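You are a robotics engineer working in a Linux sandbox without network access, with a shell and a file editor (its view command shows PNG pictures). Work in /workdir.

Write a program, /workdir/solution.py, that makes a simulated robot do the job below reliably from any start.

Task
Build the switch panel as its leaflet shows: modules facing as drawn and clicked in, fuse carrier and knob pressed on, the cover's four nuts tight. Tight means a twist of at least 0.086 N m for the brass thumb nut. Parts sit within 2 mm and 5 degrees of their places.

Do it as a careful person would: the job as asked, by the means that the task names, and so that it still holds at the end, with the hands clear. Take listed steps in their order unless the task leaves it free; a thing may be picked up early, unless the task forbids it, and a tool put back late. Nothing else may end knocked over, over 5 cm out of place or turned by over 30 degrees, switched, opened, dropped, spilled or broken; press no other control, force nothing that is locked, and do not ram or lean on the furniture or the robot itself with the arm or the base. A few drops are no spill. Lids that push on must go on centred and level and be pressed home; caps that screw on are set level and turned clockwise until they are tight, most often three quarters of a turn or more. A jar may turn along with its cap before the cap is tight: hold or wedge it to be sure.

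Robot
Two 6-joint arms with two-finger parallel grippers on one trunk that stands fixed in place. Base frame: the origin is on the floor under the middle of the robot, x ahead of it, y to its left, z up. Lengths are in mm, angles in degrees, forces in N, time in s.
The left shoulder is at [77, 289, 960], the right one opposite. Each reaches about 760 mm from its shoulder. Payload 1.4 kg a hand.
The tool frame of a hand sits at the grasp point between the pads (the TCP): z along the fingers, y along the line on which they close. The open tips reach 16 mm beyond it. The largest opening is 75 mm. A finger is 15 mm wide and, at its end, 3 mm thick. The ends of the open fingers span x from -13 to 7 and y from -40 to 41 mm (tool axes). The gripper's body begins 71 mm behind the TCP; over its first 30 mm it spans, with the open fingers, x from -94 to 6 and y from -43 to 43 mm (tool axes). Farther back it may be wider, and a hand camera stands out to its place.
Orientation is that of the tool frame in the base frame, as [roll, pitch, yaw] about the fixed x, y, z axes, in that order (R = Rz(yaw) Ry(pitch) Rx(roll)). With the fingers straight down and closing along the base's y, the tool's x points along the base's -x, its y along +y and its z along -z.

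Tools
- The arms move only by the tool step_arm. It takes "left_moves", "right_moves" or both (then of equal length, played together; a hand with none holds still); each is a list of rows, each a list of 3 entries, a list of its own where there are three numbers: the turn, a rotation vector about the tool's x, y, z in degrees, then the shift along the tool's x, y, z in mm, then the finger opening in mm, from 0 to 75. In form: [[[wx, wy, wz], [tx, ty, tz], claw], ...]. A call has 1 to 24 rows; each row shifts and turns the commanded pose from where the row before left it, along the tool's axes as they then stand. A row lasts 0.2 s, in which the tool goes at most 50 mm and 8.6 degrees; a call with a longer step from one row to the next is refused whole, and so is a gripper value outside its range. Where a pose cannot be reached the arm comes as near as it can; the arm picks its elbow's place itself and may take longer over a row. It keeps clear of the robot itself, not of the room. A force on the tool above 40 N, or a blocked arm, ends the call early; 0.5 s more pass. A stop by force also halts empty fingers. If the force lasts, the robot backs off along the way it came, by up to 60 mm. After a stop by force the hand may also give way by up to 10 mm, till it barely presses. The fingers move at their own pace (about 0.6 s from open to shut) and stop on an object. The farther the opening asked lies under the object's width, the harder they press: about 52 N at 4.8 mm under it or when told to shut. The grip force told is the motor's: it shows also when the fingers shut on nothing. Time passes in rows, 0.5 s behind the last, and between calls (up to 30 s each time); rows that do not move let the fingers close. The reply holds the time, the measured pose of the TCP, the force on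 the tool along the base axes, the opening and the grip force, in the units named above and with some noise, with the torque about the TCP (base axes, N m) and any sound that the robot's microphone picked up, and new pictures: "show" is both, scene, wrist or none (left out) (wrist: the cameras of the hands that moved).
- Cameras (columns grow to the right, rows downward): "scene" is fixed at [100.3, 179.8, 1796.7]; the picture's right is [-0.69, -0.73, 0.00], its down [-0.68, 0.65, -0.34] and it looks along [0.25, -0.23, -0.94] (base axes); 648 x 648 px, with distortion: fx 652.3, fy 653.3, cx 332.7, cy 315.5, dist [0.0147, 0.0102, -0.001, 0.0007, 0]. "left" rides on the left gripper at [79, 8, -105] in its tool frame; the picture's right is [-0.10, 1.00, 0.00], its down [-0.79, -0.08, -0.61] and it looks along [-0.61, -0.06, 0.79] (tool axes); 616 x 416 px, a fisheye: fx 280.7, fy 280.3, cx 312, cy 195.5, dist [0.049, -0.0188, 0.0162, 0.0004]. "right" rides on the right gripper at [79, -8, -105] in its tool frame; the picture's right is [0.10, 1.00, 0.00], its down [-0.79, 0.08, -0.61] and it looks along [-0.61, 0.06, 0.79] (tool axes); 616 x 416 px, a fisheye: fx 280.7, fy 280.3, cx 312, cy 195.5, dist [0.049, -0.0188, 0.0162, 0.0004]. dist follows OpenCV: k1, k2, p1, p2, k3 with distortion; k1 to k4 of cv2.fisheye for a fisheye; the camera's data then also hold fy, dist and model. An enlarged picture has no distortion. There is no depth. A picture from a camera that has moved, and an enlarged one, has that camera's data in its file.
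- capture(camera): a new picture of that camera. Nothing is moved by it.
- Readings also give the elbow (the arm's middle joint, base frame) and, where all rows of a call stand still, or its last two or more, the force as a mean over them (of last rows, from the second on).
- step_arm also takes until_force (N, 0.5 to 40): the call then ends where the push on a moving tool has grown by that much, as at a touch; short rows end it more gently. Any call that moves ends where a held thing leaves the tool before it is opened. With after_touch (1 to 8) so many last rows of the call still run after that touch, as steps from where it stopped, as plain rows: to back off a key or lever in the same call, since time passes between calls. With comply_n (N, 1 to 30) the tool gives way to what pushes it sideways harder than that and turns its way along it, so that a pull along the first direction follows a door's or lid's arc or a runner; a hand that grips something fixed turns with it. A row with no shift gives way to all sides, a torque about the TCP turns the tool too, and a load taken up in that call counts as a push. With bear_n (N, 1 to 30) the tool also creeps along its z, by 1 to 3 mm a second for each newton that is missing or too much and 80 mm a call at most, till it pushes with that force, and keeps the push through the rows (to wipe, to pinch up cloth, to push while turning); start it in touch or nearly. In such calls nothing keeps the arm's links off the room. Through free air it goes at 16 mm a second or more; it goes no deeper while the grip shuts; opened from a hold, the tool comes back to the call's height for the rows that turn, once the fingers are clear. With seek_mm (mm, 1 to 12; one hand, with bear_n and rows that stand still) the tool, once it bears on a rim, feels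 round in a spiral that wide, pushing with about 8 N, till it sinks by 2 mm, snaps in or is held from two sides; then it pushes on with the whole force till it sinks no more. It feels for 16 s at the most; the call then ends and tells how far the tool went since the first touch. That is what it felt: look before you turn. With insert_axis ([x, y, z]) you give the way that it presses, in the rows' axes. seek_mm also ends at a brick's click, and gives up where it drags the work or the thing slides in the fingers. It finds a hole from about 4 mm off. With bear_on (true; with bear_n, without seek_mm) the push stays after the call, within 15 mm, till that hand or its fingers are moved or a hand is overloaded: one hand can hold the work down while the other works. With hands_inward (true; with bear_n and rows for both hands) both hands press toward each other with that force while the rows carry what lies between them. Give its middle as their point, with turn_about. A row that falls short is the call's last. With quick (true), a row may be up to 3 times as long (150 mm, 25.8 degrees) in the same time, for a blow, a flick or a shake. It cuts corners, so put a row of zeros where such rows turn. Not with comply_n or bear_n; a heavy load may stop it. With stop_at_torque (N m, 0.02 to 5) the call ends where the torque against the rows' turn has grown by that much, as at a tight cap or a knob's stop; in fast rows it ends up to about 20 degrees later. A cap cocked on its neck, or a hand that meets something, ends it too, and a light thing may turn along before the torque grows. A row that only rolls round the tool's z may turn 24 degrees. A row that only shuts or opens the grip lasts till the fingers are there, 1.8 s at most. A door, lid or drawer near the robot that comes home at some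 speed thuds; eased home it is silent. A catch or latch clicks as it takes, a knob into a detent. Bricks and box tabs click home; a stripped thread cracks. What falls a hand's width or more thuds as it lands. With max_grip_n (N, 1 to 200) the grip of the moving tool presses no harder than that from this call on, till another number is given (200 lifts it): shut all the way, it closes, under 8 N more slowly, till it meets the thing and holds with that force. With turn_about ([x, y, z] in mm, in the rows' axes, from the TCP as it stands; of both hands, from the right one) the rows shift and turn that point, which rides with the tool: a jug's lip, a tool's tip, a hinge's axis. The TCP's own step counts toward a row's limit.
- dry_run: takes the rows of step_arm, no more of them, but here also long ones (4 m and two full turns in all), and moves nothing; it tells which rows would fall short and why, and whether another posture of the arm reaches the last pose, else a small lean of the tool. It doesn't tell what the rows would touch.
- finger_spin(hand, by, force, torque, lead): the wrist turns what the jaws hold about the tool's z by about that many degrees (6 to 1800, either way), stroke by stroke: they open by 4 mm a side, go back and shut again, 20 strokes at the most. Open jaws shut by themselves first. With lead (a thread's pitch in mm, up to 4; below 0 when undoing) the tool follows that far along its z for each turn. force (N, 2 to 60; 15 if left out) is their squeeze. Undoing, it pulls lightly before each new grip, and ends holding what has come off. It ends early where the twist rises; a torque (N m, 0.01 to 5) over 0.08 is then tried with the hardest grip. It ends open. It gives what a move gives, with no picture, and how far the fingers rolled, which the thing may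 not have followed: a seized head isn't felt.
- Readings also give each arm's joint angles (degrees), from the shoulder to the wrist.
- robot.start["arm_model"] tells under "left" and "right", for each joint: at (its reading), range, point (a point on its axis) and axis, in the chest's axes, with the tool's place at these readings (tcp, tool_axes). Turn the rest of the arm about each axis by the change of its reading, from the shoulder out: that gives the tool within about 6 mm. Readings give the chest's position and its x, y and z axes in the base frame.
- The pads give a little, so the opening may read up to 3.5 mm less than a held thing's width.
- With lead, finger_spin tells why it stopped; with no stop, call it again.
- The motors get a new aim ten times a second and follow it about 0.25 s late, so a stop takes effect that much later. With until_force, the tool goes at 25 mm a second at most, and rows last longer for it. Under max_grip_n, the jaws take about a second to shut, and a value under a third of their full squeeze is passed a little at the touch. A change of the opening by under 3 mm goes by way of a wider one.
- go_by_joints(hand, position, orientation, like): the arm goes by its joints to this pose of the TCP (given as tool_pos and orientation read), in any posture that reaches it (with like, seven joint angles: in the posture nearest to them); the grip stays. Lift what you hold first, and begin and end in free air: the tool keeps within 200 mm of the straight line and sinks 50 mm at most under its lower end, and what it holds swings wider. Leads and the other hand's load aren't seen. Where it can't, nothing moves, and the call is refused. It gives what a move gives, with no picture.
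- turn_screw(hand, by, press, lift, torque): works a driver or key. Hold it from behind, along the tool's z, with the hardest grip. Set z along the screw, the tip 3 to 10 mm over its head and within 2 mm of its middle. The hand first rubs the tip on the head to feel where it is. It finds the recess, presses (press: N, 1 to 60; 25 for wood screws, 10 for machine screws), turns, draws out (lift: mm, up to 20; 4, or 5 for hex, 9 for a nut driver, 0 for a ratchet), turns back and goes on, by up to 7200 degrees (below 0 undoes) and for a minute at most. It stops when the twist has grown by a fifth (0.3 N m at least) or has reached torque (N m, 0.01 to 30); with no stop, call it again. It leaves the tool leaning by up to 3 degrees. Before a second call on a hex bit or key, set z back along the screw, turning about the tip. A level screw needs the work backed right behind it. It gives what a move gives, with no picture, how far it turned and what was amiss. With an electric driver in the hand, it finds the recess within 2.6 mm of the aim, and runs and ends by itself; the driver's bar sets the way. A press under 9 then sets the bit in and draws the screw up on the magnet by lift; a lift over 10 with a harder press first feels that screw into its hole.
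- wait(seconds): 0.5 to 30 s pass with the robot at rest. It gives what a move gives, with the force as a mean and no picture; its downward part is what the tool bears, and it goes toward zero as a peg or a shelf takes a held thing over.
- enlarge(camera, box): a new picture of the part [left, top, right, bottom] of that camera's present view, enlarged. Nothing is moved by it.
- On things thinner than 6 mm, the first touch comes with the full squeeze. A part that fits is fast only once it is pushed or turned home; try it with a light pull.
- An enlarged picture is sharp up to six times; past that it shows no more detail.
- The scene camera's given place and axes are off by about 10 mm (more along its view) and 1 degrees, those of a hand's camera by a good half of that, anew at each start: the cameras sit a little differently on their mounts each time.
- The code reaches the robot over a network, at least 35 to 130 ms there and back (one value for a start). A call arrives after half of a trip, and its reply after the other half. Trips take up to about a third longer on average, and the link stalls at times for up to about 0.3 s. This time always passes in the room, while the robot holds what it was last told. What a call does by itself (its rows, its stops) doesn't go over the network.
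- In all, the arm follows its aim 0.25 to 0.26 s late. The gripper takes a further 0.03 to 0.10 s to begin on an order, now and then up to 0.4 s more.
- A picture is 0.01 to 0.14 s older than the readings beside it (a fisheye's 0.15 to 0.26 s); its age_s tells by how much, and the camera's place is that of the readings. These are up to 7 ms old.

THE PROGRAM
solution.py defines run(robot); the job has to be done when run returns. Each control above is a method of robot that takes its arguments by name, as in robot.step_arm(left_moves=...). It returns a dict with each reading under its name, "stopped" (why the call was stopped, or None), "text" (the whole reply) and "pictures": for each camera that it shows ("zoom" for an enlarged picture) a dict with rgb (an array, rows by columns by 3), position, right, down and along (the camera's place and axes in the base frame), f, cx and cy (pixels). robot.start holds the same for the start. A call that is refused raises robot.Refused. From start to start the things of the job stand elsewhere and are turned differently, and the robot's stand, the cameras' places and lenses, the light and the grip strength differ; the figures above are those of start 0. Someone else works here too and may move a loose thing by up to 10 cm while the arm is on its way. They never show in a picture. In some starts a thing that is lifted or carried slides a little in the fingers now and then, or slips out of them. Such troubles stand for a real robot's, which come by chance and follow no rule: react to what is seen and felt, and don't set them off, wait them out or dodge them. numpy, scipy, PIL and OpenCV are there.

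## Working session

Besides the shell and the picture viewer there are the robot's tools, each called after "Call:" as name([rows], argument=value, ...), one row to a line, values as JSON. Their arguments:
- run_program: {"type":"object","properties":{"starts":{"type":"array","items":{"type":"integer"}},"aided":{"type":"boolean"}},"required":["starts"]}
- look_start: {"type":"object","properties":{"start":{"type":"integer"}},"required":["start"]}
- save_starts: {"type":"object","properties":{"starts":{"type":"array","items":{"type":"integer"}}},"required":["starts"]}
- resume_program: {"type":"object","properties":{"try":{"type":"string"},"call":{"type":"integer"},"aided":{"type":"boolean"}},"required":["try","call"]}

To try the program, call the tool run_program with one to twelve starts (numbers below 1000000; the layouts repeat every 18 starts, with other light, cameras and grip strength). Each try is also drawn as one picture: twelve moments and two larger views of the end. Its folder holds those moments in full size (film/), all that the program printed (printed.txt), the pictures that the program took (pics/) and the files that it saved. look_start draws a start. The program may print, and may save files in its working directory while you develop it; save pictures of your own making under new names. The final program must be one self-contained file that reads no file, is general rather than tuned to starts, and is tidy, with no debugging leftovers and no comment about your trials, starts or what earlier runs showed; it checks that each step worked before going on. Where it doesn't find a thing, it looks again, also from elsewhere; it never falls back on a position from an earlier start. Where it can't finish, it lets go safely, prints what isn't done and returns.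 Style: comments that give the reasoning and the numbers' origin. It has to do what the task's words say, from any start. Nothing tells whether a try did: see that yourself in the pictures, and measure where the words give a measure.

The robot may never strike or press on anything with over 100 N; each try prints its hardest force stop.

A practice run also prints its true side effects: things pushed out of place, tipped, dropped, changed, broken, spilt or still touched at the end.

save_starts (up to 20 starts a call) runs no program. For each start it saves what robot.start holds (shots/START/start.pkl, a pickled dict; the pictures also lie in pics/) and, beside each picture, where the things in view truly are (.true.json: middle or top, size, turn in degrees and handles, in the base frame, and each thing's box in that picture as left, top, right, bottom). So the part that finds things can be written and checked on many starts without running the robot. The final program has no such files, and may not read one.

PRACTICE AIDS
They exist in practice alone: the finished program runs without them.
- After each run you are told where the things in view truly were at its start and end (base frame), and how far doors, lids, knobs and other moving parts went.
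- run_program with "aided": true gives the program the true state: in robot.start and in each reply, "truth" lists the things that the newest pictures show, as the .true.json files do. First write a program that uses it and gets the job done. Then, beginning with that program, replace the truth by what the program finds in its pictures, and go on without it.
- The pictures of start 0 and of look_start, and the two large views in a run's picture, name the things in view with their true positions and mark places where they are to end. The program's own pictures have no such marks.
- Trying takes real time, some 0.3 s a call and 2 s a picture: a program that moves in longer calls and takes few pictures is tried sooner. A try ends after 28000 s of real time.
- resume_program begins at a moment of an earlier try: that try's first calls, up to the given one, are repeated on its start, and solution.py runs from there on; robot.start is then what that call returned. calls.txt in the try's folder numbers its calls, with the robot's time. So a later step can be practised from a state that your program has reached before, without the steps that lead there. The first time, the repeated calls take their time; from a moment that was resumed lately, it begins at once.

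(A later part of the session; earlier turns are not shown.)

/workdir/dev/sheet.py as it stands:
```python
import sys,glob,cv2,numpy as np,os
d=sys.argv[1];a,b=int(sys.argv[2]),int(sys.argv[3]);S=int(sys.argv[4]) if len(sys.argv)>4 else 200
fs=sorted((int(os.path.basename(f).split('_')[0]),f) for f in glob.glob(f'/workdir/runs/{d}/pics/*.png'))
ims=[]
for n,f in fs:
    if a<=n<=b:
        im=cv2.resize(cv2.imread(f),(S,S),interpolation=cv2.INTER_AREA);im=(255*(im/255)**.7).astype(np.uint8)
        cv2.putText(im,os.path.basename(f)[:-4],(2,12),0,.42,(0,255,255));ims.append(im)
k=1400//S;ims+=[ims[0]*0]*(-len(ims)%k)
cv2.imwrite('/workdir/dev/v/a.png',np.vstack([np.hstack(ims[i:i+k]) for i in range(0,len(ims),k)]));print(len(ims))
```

```bash
cd /workdir; sed -n 1405,1930p solution.py
```

```text
                box((front, right + 2, 0), (far, left, 40), corner),
                box((0, right + 6, 0), (12, left, 330), board),  # the leaflet
                box((0, right + 60, 0), (far, left, 330), board)]  # and what props it


@functools.cache
def hand_balls(opening):
    """Balls (x, y, z, radius) in the tool's axes that outline the hand; the larger include a margin."""
    heights, backs, thicknesses = np.array(FINGER_SLICES)[::-1].T
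    balls = [(x, side * (opening / 2 + y * np.interp(z, heights, thicknesses)), z, 0.5 + (FINGER_TIP - z) / 25)
             for z in (FINGER_TIP, 10, 3, -5, -15, -28, -43, -58)
             for x in np.linspace(np.interp(z, heights, backs), FINGER_FRONT, 3) for y in (0, 1) for side in (-1, 1)]
    balls += [(x, y, z, 5) for x in np.linspace(-94, 6, 5) for y in (-43, -15, 15, 43) for z in (-71, -101)]  # the body
    # The last are the camera, its stalk and the roll motor.
    return np.array(balls + [(85, -8, -113, 18), (85, 8, -113, 18), (45, 0, -118, 14), (-44, 0, -125, 50)])


class Planner:
    """Keeps the hands clear of the room, the things and each other."""

    def __init__(self, scene, room):
        self.scene, self.room = scene, room
        self.mishaps = []  # tool poses at which an arm was held back

    def obstacles(self, hand, but=None, parked=True):
        things = [thing for thing in self.scene.known if thing is not but and thing.parent is not hand]
        boxes = self.room.boxes() + [one for thing in things for one in boxes_of(thing)]
        # Other people's things stand beyond the last of the parts on the right.
        boxes.append(box((0, -2000, 0), (2000, min([-500] + [thing.T[1, 3] for thing in things]) - 60, TABLE + 110)))
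        # The robot keeps some 20 mm from the plate that its arms stand on, and from their feet.
        boxes += ([box((-200, -520, 790), (182, 520, 888))]
                  + [box((-50, y - 70, 800), (140, y + 70, 1030)) for y in (-300, 300)])
        for other in self.scene.hands:
            if other is not hand:
                balls = self.balls(other, backward(other.sign, parking(other)) if parked else other.q, 75)
                boxes.append(box((balls[:, :3] - balls[:, 3:]).min(0), (balls[:, :3] + balls[:, 3:]).max(0)))
        return boxes

    def balls(self, hand, q, opening, load=None):
        """The balls of hand and wrist, and the corners of a load (tool axes), at these readings."""
        _, pitch, _, tool = hand.rough_links(q)
        on_tool = hand_balls(round(opening))
        if load is not None:
            on_tool = np.r_[on_tool, np.c_[load, np.ones(len(load))]]
        sets = []
        # The motor of the wrist's swing stands out ahead of the hand.
        for T, balls in ((tool, on_tool),
                         (pitch, np.array([(0, 0, 0, 52), (-15, 0, -WRIST, 48), (48, 0, -WRIST, 40)]))):
            middles = balls[:, :3] @ np.swapaxes(T[..., :3, :3], -1, -2) + T[..., None, :3, 3]
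            sets.append(np.concatenate([middles, np.broadcast_to(balls[:, 3:], middles.shape[:-1] + (1,))], -1))
        return np.concatenate(sets, -2)

    def gaps(self, hand, q, opening, boxes, load=None):
        """The least distance between the hand and the boxes (up to 40 mm) for each row of readings."""
        balls = self.balls(hand, q, opening, load)
        rows, gaps = balls.reshape(-1, 4), np.full(balls[..., 0].size, 40.0)
        bottoms = rows[:, 2] - rows[:, 3]
        for T, half in boxes:
            near = np.flatnonzero(bottoms < T[2, 3] + np.abs(T[2, :3]) @ half + 40)
            x, y, z = np.abs(T[:3, :3].T @ (rows[near, :3] - T[:3, 3]).T) - half[:, None]
            gaps[near] = np.minimum(gaps[near], np.maximum(np.maximum(x, y), z) - rows[near, 3])
        return gaps.reshape(balls.shape[:-1]).min(-1)

    def costs(self, hand, stages, opening, boxes):
        """How awkward each row of tool poses is, over all its stages; infinite where it can't be done."""
        q = hand.rough_reading(np.array(stages))
        # Near full stretch a millimetre takes degrees of the elbow, so that keeps a larger reserve.
        left = np.minimum(spare(q) - 4, np.nan_to_num(q[..., 2] - 28, nan=-1)).min(0)
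        cost = np.full(left.shape, np.inf)
        if (left > 0).any():
            gap = self.gaps(hand, q[:, left > 0], opening, boxes).min(0)
            # As a last resort the margins in the balls and boxes are used up.
            tight = 1.5 * ramp(gap, 8, 0) ** 2 + np.where(gap > 0, 0, np.where(gap > -4, 8 - 2 * gap, np.inf))
            cost[left > 0] = tight + 2 * ramp(left[left > 0], 22, 0) ** 2
        for T in self.mishaps:
            apart = np.asarray(stages[0]) - T
            cost += 6 * np.exp(-(apart[..., :3, :3] ** 2).sum((-1, -2)) / 0.1
                               - (apart[..., :3, 3] ** 2).sum(-1) / 100 ** 2)
        return cost

    def blind(self, hand, tools, point):
        """For each tool pose, whether the base would stand between the camera and a point."""
        base, eyes = self.scene.base, (np.asarray(tools) @ hand.mount)[..., :3, 3]
        behind = [hidden(eyes.reshape(-1, 3), point, moved_solid(base.T, planes)) for planes in base.model.solids]
        return np.any(behind, 0).reshape(eyes.shape[:-1]) & base.known

    def route(self, hand, goal, opening):
        """Joint readings that lead to goal clear of everything, drawn up and back as far as need be."""
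        held = self.scene.held(hand)
        load = None if held is None else np.r_[corners_of(held, held.local),
                                               apply(held.local, thinned(held.model.edges["point"], 90))]
        boxes, ends = self.obstacles(hand, parked=False), np.array([hand.q, goal])
        at_ends = self.gaps(hand, ends, opening, boxes, load)

        tools, home = hand.rough_links(ends)[-1], backward(hand.sign, parking(hand))

        def risk(places):
            """A load is kept low and well inside the table's edge, so that it comes to no harm if it falls."""
            outside = min(self.room.corner[0] + 90, tools[:, 0, 3].min() - 5) - places[:, 0].min()
            return 0 if held is None else (6 * ramp(outside, 0, 60)
                                           + 6 * ramp(places[:, 2].max() - tools[:, 2, 3].max(), 30, 130))

        def slack(stops):
            path = np.r_[ends[:1], stops, ends[1:]]
            if spare(stops).min() < 0:
                return -np.inf
            q = np.concatenate([np.linspace(a, b, 2 + int(np.abs(a - b).max() / 3)) for a, b in zip(path, path[1:])])
            # Fast moves stray by some 15 mm; less is asked only near an end that has less itself.
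            asked = np.minimum(18, (at_ends - 2 + np.abs(q[:, None] - ends).max(2)).min(1))
            lack = np.minimum(self.gaps(hand, q, opening, boxes, load) - asked, 0)
            return -np.linalg.norm(lack, 4) - risk(hand.rough_links(q)[-1][:, :3, 3])

        def inward(T, distance):
            return shift(*distance * unit([60, -300 * hand.sign] - T[:2, 3])) @ T

        best, higher = (-np.inf, np.array([home])), tools[:, 2, 3] - tools[:, 2, 3].min()
        ways = [(np.maximum(rise - higher, 0), back) for rise in (0, 20, 40, 60, 85) for back in (0, 60)]
        ways += [((rise, rise), back) for rise, back in ((25, 0), (25, 30), (60, 15), (60, 70), (110, 40), (110, 120))]
        # Rather than go higher, the middle of the way is drawn back toward the shoulder.
        for share, (rises, back), bow in itertools.product((0, 1 / 3, 1), ways, (0, 50)):
            first, last = (hand.rough_reading(inward(shift(z=rise) @ T, back)) for rise, T in zip(rises, tools))
            middle = hand.rough_reading(inward(hand.rough_links((first + last) / 2)[-1], bow))
            stops = np.array([first, (1 - share) * middle + share * home, last])
            best = max(best, (slack(stops), stops), key=lambda entry: entry[0])
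            if best[0] == 0:
                return np.r_[stops, ends[1:]]
        # A large load in a tight place: the best of those ways is bent at random till it is free.
        chance = np.random.default_rng(0)
        for _ in range(700):
            stops = best[1] + chance.normal(0, 4, best[1].shape) * (chance.random(best[1].shape) < 0.3)
            best = max(best, (slack(stops), stops), key=lambda entry: entry[0])
            if best[0] > -1.5:
                break
        if best[0] < -18:
            raise Trouble(f"the {hand.side} arm finds no free way")
        return np.r_[best[1], ends[1:]]

    def viewpoint(self, hand, point, turned=0.0, unlike=()):
        """A tool pose from which the camera looks down at a point, which shows above the fingers.

        It is turned that far from the way to the shoulder, and apart from the camera poses in unlike.
        """
        azimuth = np.degrees(np.arctan2(point[1] + 300 * hand.sign, point[0] - 60))
        poses, liking = [], []
        for slant, swing, farther in itertools.product(range(5, 65, 10), range(-90, 91, 15), (0, -50, 50, 110)):
            R = turn("z", azimuth + swing) @ turn("y", 15 - slant) @ DOWN
            back = turn("z", azimuth + swing) @ turn("y", -slant) @ UP
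            poses.append(pose(R, point + (270 + farther) * back - R @ hand.mount[:3, 3]))
            alike = sum(ramp(np.degrees(np.linalg.norm(back - unit(T[:3, 3] - point))), 38, 10) for T in unlike)
            liking.append(((slant - 15) / 25) ** 2 + ((swing - turned) / 45) ** 2 + abs(farther) / 60 + 8 * alike)
        grown = [(T, half + 20) for T, half in self.obstacles(hand)]
        cost = self.costs(hand, [poses], 75, grown) + liking + 8 * self.blind(hand, poses, point - 15 * UP)
        return poses[cost.argmin()] if np.isfinite(cost.min()) else None


def parking(hand):
    return pose(DOWN, (250, -300 * hand.sign, 965))


# ----------------------------------------------------------------------------------------------
# Planning: how to take a thing so that it can be put where it belongs
# ----------------------------------------------------------------------------------------------

# For each kind: the height down to which the fingers reach, and its size there in x and y.
GRIPS = {**{kind: (BODY + 3.5, width, LENGTH) for kind, width in WIDTH.items()},
         "carrier": (13.0, 16.0, 32.0), "knob": (5.0, 23.8, 23.8), "nut": (4.0, 19.0, 19.0),
         "cover": (0.8, 0.0, COVER_BAR)}
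LEANS = np.arange(-30, 56, 5)  # beyond these the gripper's body or the camera would come down to the table
LOOSE = 7.0  # the fingers open this much to let go


def tip_pose(R, x, y, z):
    """The tool's pose with the fingertips' lowest corner at height z and their middle over (x, y)."""
    lowest = min((R @ [edge, 0, FINGER_TIP])[2] for edge in (FINGER_SLICES[0][1], FINGER_FRONT))
    return pose(R, np.r_[([x, y, 0] - R @ [0.3, 0, 13.0])[:2], z - lowest])


def standoff(T):
    """Where the tool waits before it comes down to the pose T."""
    return shift(z=25) @ T @ shift(z=-45)


@functools.cache
def grasps(kind):
    """Tool poses in a thing's axes (heading by lean); for each heading the thing's size between the
    pads and across them."""
    low, *sizes = GRIPS[kind]
    # The camera has to see the ends of the cover's windows; a nut needs room to roll along the pads.
    inset = {"cover": 25, "nut": 2}.get(kind, 0)
    headings = np.arange(0, 360, 180 if kind == "cover" else 90 if SYMMETRY[kind] else 15)
    poses = [[flat(0, 0, 0, heading) @ tip_pose(turn("y", -lean) @ DOWN, -inset, 0, low) for lean in LEANS]
             for heading in headings]
    return (np.array(poses), *np.array([sizes[::-1] if heading % 180 == 0 else sizes for heading in headings]).T)


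def opening_for(width, slant=0):
    """Wide enough to pass a thing by 8 mm on either side, with the fingers that many degrees off square."""
    return (width + 22 * np.sin(np.radians(slant))) / np.cos(np.radians(slant)) + 16


def oddness(variant):
    return np.abs(variant) @ [1 / 6, 1 / 8, 1 / 8, 1 / 4]


# Next to a wall or at the end of the reach the fingers may come askew, canted sideways (degrees), short
# of the thing's middle, or with the thing nearer to one of them (mm). The plainest come first.
VARIANTS = sorted(itertools.product((0, -8, 8, -15, 15), (0, -10, 10, -18, 18), (0, 8, 15), (0, -7, 7)), key=oddness)


def varied(kind, skew, cant, inset, aside):
    """A variant of all grasps: the tool's poses with the fingers open and shut, and their opening."""
    poses, widths, lengths = grasps(kind)
    frames = turns(2, np.arange(len(poses)) * 360 / len(poses))[:, None] @ shift(-inset, 0, GRIPS[kind][0])
    shut = frames @ shift(-inset) @ np.linalg.inv(frames) @ poses
    reach = frames @ pose(turn("z", skew) @ turn("x", cant)) @ np.linalg.inv(frames) @ shut @ shift(y=aside)
    reach[..., 2, 3] -= 0.35 * widths[:, None] * np.sin(np.radians(abs(cant)))  # the higher finger has to get a hold
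    on_face = inset + widths / 2 * np.tan(np.radians(abs(skew))) + 4.5 <= lengths / 2
    openings = np.minimum(75, opening_for(widths, np.hypot(skew, cant)) + 2 * abs(aside))
    return reach, shut, openings * (on_face | (skew == inset == 0))


def holds(kind):
    """The lines along which a fallen part may be gripped (the y axes of these poses), and its size along each."""
    height, widths = part_model(kind).height, grasps(kind)[1]
    sideways = turns(2, np.arange(len(widths)) * 360 / len(widths)) @ shift(z=min(height, FLANGE) - 7)
    endways = shift(z=height / 2) @ turns(0, np.array([-90, 90]))
    return np.r_[sideways, endways], np.r_[widths, height, height]


ROLLS = np.arange(0, 360, 5)
ROLLED = turns(1, -ROLLS) @ pose(DOWN) @ shift(z=-13)  # the tool at all angles round such a line


def relay(thing):
    """The cost of one move more: at first as much as a lean of 35 degrees, and dearer each time."""
    return 2.5 * (1 + thing.moves ** 2)


@dataclasses.dataclass
class Move:
    """A hand takes a thing and brings it to the target pose.

    The tool's pose in the thing's axes is reach while the fingers are open, and grasp once they have
    shut and so pushed the thing straight.
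    """
    cost: float
    hand: Hand
    thing: Thing
    reach: np.ndarray
    opening: float
    grasp: np.ndarray
    width: float
    target: np.ndarray


class Mover(Planner):
    """Chooses the hand, the grasp and, if need be, a place for a change of grip."""

    def grasp_costs(self, hand, thing, poses, openings, lift=30):
        """The cost of coming down onto each of these tool poses; each row has its own opening (0: none)."""
        boxes, cost = self.obstacles(hand, thing), np.full(poses.shape[:2], np.inf)
        for opening in set(openings) - {0}:
            low = poses[openings == opening]
            cost[openings == opening] = self.costs(hand, [low, shift(z=lift) @ low, standoff(low)], opening, boxes)
        return cost

    def pick_costs(self, hand, thing):
        """The cost of each grasp where the thing stands, and the variant that it takes."""
        costs = []
        for variant in VARIANTS if thing.kind in (*WIDTH, "carrier") else VARIANTS[:1]:
< truncated lines 271-274 >
...ing, thing.T @ reach, openings) + oddness(variant) + (LEANS / 50) ** 2
                         + 2 * self.blind(hand, thing.T @ reach, apply(thing.T, UP * thing.model.height / 2)))
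        return np.min(costs, 0), np.array(VARIANTS)[np.argmin(costs, 0)]

    def seat_costs(self, hand, thing, T, depth):
        """The cost of each grasp at the seat; the flatter the camera looks, the worse it judges."""
        poses, widths, _ = grasps(thing.kind)
        cost = self.grasp_costs(hand, thing, shift(z=depth) @ T @ poses, widths + LOOSE,
                                45 if thing.kind in WIDTH else 33)
        if thing.kind == "nut":
            cost += self.strokes(hand, thing, T)[0]
        return cost + np.where(LEANS > 40, np.inf, (LEANS / (15 if thing.kind == "cover" else 24)) ** 2)

    def strokes(self, hand, nut, T):
        """For each grasp on a nut at pose T: the cost and the angle of the best clockwise stroke from it."""
        poses, widths, _ = grasps(nut.kind)
        single = self.costs(hand, [T @ poses], opening_for(widths[0]), self.obstacles(hand, nut))
        step = 360 // len(poses)
        angles = np.arange(0, 151, step)
        worst = np.maximum.accumulate([np.roll(single, angle // step, 0) for angle in angles])
        cost = worst[2:] + 300 / angles[2:, None, None]
        return cost.min(0), angles[2:][cost.argmin(0)]

    def at_seat(self, thing):
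        """The best hand and grasp for a thing that is in its seat, and for a nut the stroke's angle."""
        T, hands = self.scene.base.T @ thing.seat, self.scene.hands
        costs = np.array([self.seat_costs(hand, thing, T, 0 if thing.kind == "nut" else 16) for hand in hands])
        if not np.isfinite(costs.min()):
            raise Trouble(f"no hand can reach the {thing.kind} on the base")
        side, *index = np.unravel_index(costs.argmin(), costs.shape)
        stroke = self.strokes(hands[side], thing, T)[1][tuple(index)] if thing.kind == "nut" else None
        return hands[side], grasps(thing.kind)[0][tuple(index)], stroke

    def handiest(self, T):
        """The hand that can best come down to the tool pose T."""
        return min(self.scene.hands, key=lambda hand: self.costs(hand, [[standoff(T)]], 35, self.obstacles(hand))[0])

    def best_move(self, hand, thing, picks, put, T, turns=None):
        """The cheapest grasp for picking up and for putting down at T, or at T after one of the turns."""
        (pick, variants), step = picks, 360 // len(put)
        options = [(turned, pick + np.roll(put, -turned // step, 0))
                   for turned in turns or range(0, 360, SYMMETRY[thing.kind] or step)]
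        turned, cost = min(options, key=lambda option: option[1].min())
        index = np.unravel_index(cost.argmin(), cost.shape)
        reach, grasp, openings = varied(thing.kind, *variants[index])
        return Move(cost.min(), hand, thing, reach[index], openings[index[0]], grasp[index],
                    grasps(thing.kind)[1][index[0]], T @ flat(0, 0, 0, turned))

    def free_spots(self, thing, count=12):
        """Places on the table with room for a part and the fingers, well away from other people's things."""
        grid = np.stack(np.meshgrid(np.arange(200, 620, 15), np.arange(-395, 420, 15), [TABLE]), -1).reshape(-1, 3)
        room = (np.minimum(70, self.room.bare_round(grid) + 15)
                * self.room.on_table(*(grid[:, :2] - self.room.corner).T, 40))
        for other in self.scene.known:
            for T, half in boxes_of(other) * (other is not thing):
                room = np.minimum(room,
                                  np.linalg.norm(np.maximum(np.abs(apply(inv(T), grid)) - half, 0)[:, :2], axis=1))
        reach = [np.linalg.norm(grid[:, :2] - [60, -300 * hand.sign], axis=1) for hand in self.scene.hands]
        liking, spots = room - 0.1 * np.max(reach, 0) - 0.5 * np.maximum(np.min(reach, 0) - 470, 0), []
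        liking -= 0.5 * np.maximum(self.room.corner[0] + 100 - grid[:, 0], 0)  # parts may roll off the edge
        liking[room < 45] = -np.inf
        while len(spots) < count and np.isfinite(liking.max()):
            spots.append(grid[liking.argmax()])
            liking[np.linalg.norm(grid - spots[-1], axis=1) < 55] = -np.inf
        return spots

    def plan(self, things, T, depth):
        """The next move that brings one of these like things to the pose T, and whether it ends there.

        If no grasp suits both ends, the thing is first set down on the table, turned or nearer to the
        other hand, so that one does.
        """
        hands, kind = self.scene.hands, things[0].kind
        seats = {hand: self.seat_costs(hand, things[0], T, depth) for hand in hands}
        picks = {(hand, thing): self.pick_costs(hand, thing) for hand in hands for thing in things}
        best = min((self.best_move(hand, thing, pick, seats[hand], T) for (hand, thing), pick in picks.items()),
                   key=lambda move: move.cost)
        cost, direct = best.cost, best
        if kind == "cover" or cost < relay(best.thing) + 1:
            return best, True
        thing = min(things, key=lambda thing: min(picks[hand, thing][0].min() for hand in hands))
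        poses, widths, _ = grasps(kind)
        for spot, yaw in itertools.product(self.free_spots(thing), (0, 30, 60) if SYMMETRY[kind] else (0,)):
            there = flat(*spot, yaw)
            costs = {hand: self.grasp_costs(hand, thing, there @ poses, opening_for(widths)) + (LEANS / 50) ** 2
                     for hand in hands}
            for turned in range(0, 360, 360 // len(widths)):
                onward = min(self.best_move(hand, thing, (np.roll(costs[hand], -turned * len(widths) // 360, 0),
                                                          0 * picks[hand, thing][1]), seats[hand], T).cost
                             for hand in hands)
                for hand in hands:
                    move = self.best_move(hand, thing, picks[hand, thing], costs[hand], there, [turned])
                    # With no way on from there, a place with more room may still be a step forward.
                    total = move.cost + relay(thing) + min(onward, 30 + np.linalg.norm(spot - T[:3, 3]) / 50)
                    if total < cost:
                        cost, best = total, move
        if not np.isfinite(cost):
            raise Trouble(f"no hand can take the {kind}")
        return best, best is direct

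    def plan_righting(self, thing):
        """The next move for a fallen part: it is rolled a quarter turn about the line of closing, so that it
        stands; or else it is laid on a side, where and how that can best be done next."""
        (frames, widths), hands, quarter = holds(thing.kind), self.scene.hands, len(ROLLS) // 4
        places = np.array([[flat(*spot, yaw) for yaw in range(0, 360, 15)] for spot in self.free_spots(thing)])

        @functools.cache
        def ease(hand, height):
            """The cost of a grip that high over the table, by spot, heading and lean."""
            cost, steep = np.full(places.shape[:2] + ROLLS.shape, np.inf), np.abs(wrap(ROLLS)) <= 60
            tools = (places[:, :, None] @ shift(z=height) @ ROLLED[steep]).reshape(-1, steep.sum(), 4, 4)
            costs = self.grasp_costs(hand, thing, tools, np.full(len(tools), opening_for(widths.max())))
            cost[..., steep] = costs.reshape(*places.shape[:2], -1)
            return cost

        # What it costs to stand up a part that lies at each spot with its top toward each heading.
        onward = np.full(places.shape[:2], relay(thing) + 30)
        for hand, way in itertools.product(hands, (1, -1)):
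            lying, standing = (ease(hand, round(min(GRIPS[thing.kind][1:]) / 2)),
                               ease(hand, round(frames[0, 2, 3])).min((0, 1)))
            cost = relay(thing) + (np.roll(lying, way * quarter, -1) + standing).min(-1)
            onward = np.minimum(onward, np.roll(cost, (way < 0) * places.shape[1] // 2, 1))
        moves = []
        for hand in hands:
            picks = self.grasp_costs(hand, thing, thing.T @ frames[:, None] @ ROLLED, opening_for(widths))
            for (frame, width, pick), quarters in itertools.product(zip(frames, widths, picks), range(4)):
                lies = turns(1, 90 * quarters) @ inv(frame)
                (x, y, z), height = lies[:3, 2], -corners_of(thing, lies)[:, 2].min()
                if z < -0.5 or not np.isfinite(pick.min()):
                    continue
                then = np.roll(onward, -round(np.degrees(np.arctan2(y, x)) / 15), 1) * (z < 0.5)
                slope = (thing.T @ frame)[2, 1]
                cost = (pick + (slope / 0.25) ** 2 + np.roll(ease(hand, round(height)), quarters * quarter, -1)
                        + then[..., None])
                spot, heading, roll = np.unravel_index(cost.argmin(), cost.shape)
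                grasp = frame @ ROLLED[roll]
                moves.append(Move(cost.min(), hand, thing, grasp, opening_for(width), grasp, width,
                                  places[spot, heading] @ shift(z=height) @ lies))
        if not any(np.isfinite(move.cost) for move in moves):
            raise Trouble(f"no hand can take the fallen {thing.kind}")
        return min(moves, key=lambda move: move.cost)


# ----------------------------------------------------------------------------------------------
# Moving about and looking
# ----------------------------------------------------------------------------------------------

CARRYING = 0.5  # loads go at this share of full speed: about 100 mm a second


class Lookout:
    """Moves the hands through free air and keeps the scene up to date from their pictures."""

    def __init__(self, robot):
        self.robot, self.scene, self.room = robot, Scene(robot), Room()
        self.planner = Mover(self.scene, self.room)
        self.base, self.cover = self.scene.base, self.scene.cover
        self.right, self.left = self.scene.hands
        self.parked, self.busy = set(), None  # hands that are out of the way; the thing that is worked on

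    def travel(self, hand, T):
        """Bring a hand to pose T; the other one makes room."""
        for other in self.scene.hands:
            if other is not hand:
                self.park(other)
        self.go(hand, hand.reading(T))

    def go(self, hand, q):
        self.parked.discard(hand)
        if not hand.in_step:
            hand.fall_in_step()
        hand.follow(self.planner.route(hand, q, hand.claw), CARRYING if self.scene.held(hand) else 1.0)
        hand.fall_in_step()

    def park(self, hand):
        if hand not in self.parked:
            self.go(hand, backward(hand.sign, parking(hand)))
            self.parked.add(hand)

    def look(self, hand, points=None, margin=15.0):
        """A picture at rest: the whole view, or an enlarged one of these points and a margin (mm)."""
        hand.note(self.robot.wait(seconds=0.5))
        if points is None:
            return View(self.scene, hand, self.robot.capture(camera=hand.side)["pictures"][hand.side])
        X = apply(inv(hand.T @ hand.eye), np.reshape(points, (-1, 3)))
        uv, size = hand.lens.project(X), np.array(hand.lens.rgb.shape[1::-1])
        # Beyond six times, enlarging brings out nothing more.
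        side = np.clip(np.ptp(uv, axis=0).max() + 2 * margin * hand.lens.f[0] / np.linalg.norm(X, axis=1).min(),
                       size[0] / 6, 400)
        corner = np.clip((uv.min(0) + uv.max(0) - side) / 2, 0, size - side)
        reply = self.robot.enlarge(camera=hand.side, box=np.r_[corner, corner + side].round().astype(int).tolist())
        return View(self.scene, hand, reply["pictures"]["zoom"])

    def look_at(self, hand, point, **how):
        """A whole view with the point in it, or None if the hand has no such view."""
        T = self.planner.viewpoint(hand, np.r_[point[:2], TABLE + 20], **how)
        if T is None:
            return None
        self.travel(hand, T)
        return self.look(hand)

    def nearer(self, point):
        """The hands, the one whose shoulder is nearer to the point first."""
        return sorted(self.scene.hands, key=lambda hand: hand.sign * point[1])

    def check_fingers(self, hand):
        """See where the fingers lie in the picture: that tells how the camera sits on the hand."""
        tips = [(x, y * (hand.width / 2 + 10), z) for x, z in ((5, FINGER_TIP), (-30, -12), (5, -20)) for y in (-1, 1)]
        return self.look(hand, apply(hand.T, tips), 12).track(None, 0.7)

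    def bearings(self, view):
        """Put the arm's model right from all that shows in a whole view; notes which parts are gone."""
        if self.base.known and view.shows(self.base) > 0.25 and not view.track(self.base, 0.6):
            self.scene.loosen(self.base, (20, 0, 0, 5))  # it stands loose on the table
            if not view.track(self.base, 0.7):
                doubt = self.scene.P.copy()
                self.scene.loosen(self.base, (50, 0, 0, 15))
                if not find_large(view, self.base):
                    self.scene.P = doubt
        table = colours(view.picture.smooth, view.hand.grey)["table"]
        things = [thing for thing in self.scene.known if thing is not self.base and thing.parent is None]
        for thing in sorted(things, key=lambda thing: np.linalg.norm((thing.T - view.camera)[:3, 3]))[:7]:
            if view.shows(thing) > 0.7 and not view.track(thing, 0.7):
                mask = silhouette(view, [(thing.model.corners, thing.T)])
                if (table * mask).sum() > 0.7 * mask.sum():
                    self.scene.lose(thing)
        self.room.learn(view)

    def calibrate(self):
        """Find the base, and learn each arm's errors by looking at it from several sides."""
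        for hand in (self.left, self.right):
            self.park(hand)
            hand.set_claw(75)
        for hand in self.scene.hands:
            if not self.check_fingers(hand):
                self.check_fingers(hand)
        for hand in self.scene.hands:
            seen, guess = 0, np.array([400.0, 30.0])  # the base stands between the arms
            for turned in (0, 70, -40, 30, 0, -70):
                view = self.look_at(hand, self.base.T[:2, 3] if self.base.known else guess, turned=turned * hand.sign)
                if view is not None:
                    if find_large(view, self.base):
                        self.base.known = right_way_round(view, inv(view.camera) @ self.base.T) > -0.02
                        seen += self.base.known
                    self.room.learn(view)
                    guess = self.room.corner + [165, -450]  # in front of the leaflet
                if seen == 3:
                    break
        if not self.base.known:
            raise Trouble("the base was not found")

    def missing_parts(self):
        return [thing for thing in self.scene.things if not thing.known and thing.kind not in DRAWINGS]
```

```bash
cd /workdir; ls runs/047_start223/pics/*.png | sed 's/.*\///' | sort -n | tail -70 | tr '\n' ' '; python3 dev/sheet.py 047_start223 1040 1400 200
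```

```text
887_zoom.png 892_left.png 896_zoom.png 899_zoom.png 904_zoom.png 908_zoom.png 915_zoom.png 922_zoom.png 925_zoom.png 930_zoom.png 934_right.png 937_zoom.png 941_zoom.png 944_zoom.png 949_zoom.png 953_zoom.png 960_zoom.png 965_zoom.png 968_zoom.png 973_zoom.png 981_right.png 983_zoom.png 989_zoom.png 992_zoom.png 995_zoom.png 1000_zoom.png 1006_right.png 1009_zoom.png 1013_zoom.png 1016_zoom.png 1021_zoom.png 1025_zoom.png 1028_zoom.png 1036_zoom.png 1041_zoom.png 1044_zoom.png 1047_zoom.png 1050_zoom.png 1055_zoom.png 1060_right.png 1062_zoom.png 1069_zoom.png 1074_zoom.png 1077_zoom.png 1082_zoom.png 1088_right.png 1093_zoom.png 1096_zoom.png 1099_zoom.png 1104_zoom.png 1108_zoom.png 1115_zoom.png 1122_left.png 1125_left.png 1130_left.png 1135_left.png 1141_left.png 1145_left.png 1148_left.png 1153_left.png 1161_left.png 1163_zoom.png 1165_left.png 1169_left.png 1176_left.png 1182_left.png 1188_left.png 1195_left.png 1201_left.png 1207_left.png 42
```

View /workdir/dev/v/a.png

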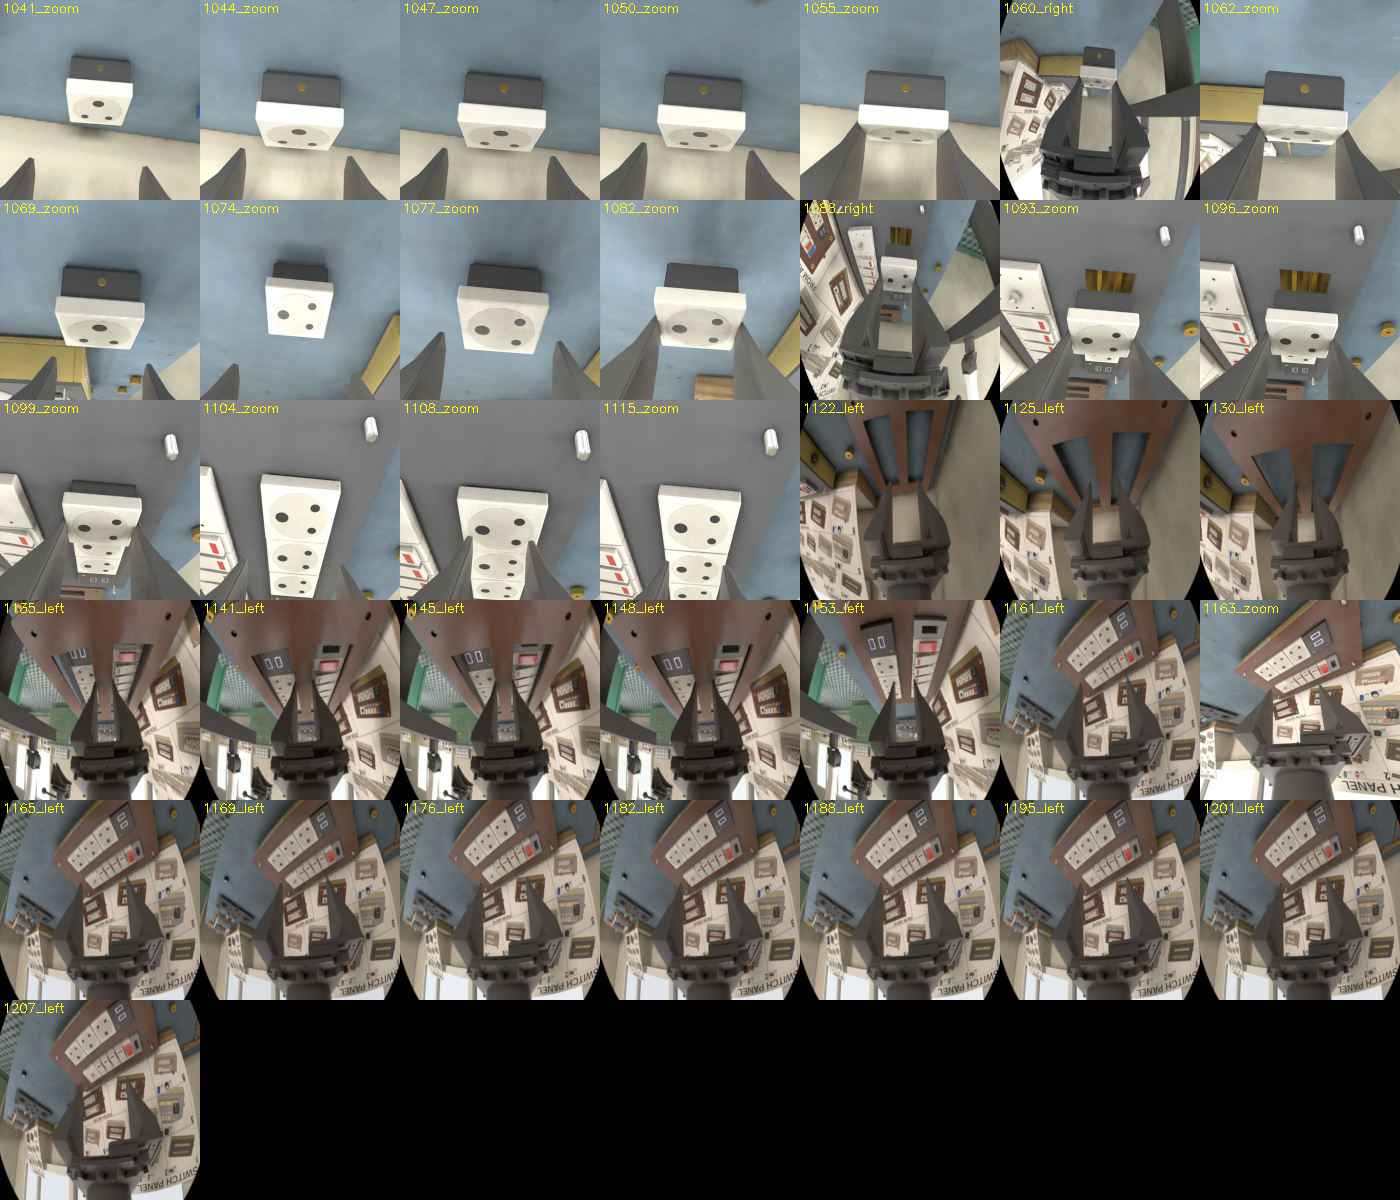

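```bash
cd /workdir; nproc; for s in 223 224 225 226 227 228 229 230 231 232 233 234; do echo $s $(stat -c %y runs/047_start$s/solution.py | cut -c12-19) $(stat -c %y runs/047_start$s/calls.txt | cut -c12-19) $(ls -tr runs/047_start$s/pics | head -1 | xargs -I{} stat -c %y runs/047_start$s/pics/{} | cut -c12-19); done; python3 - <<'E'
import cv2,numpy as np
ims=[cv2.imread(f'/workdir/runs/047_start223/pics/{n}_left.png') for n in (1135,1145,1148,1153,1161,1169)]
ims=[(255*(i/255)**.7).astype(np.uint8) for i in ims]
cv2.imwrite('/workdir/dev/v/b.png',np.vstack([np.hstack(ims[i:i+2]) for i in (0,2,4)]))
E
```

```text
2
223 17:21:51 00:00:00 00:00:00
224 17:22:27 00:00:00 00:00:00
225 17:21:17 00:00:00 00:00:00
226 17:21:52 00:00:00 00:00:00
227 17:22:32 00:00:00 00:00:00
228 17:21:14 00:00:00 00:00:00
229 17:21:17 00:00:00 00:00:00
230 17:22:32 00:00:00 00:00:00
231 17:22:29 00:00:00 00:00:00
232 17:21:47 00:00:00 00:00:00
233 17:21:51 00:00:00 00:00:00
234 17:21:20 00:00:00 00:00:00
```

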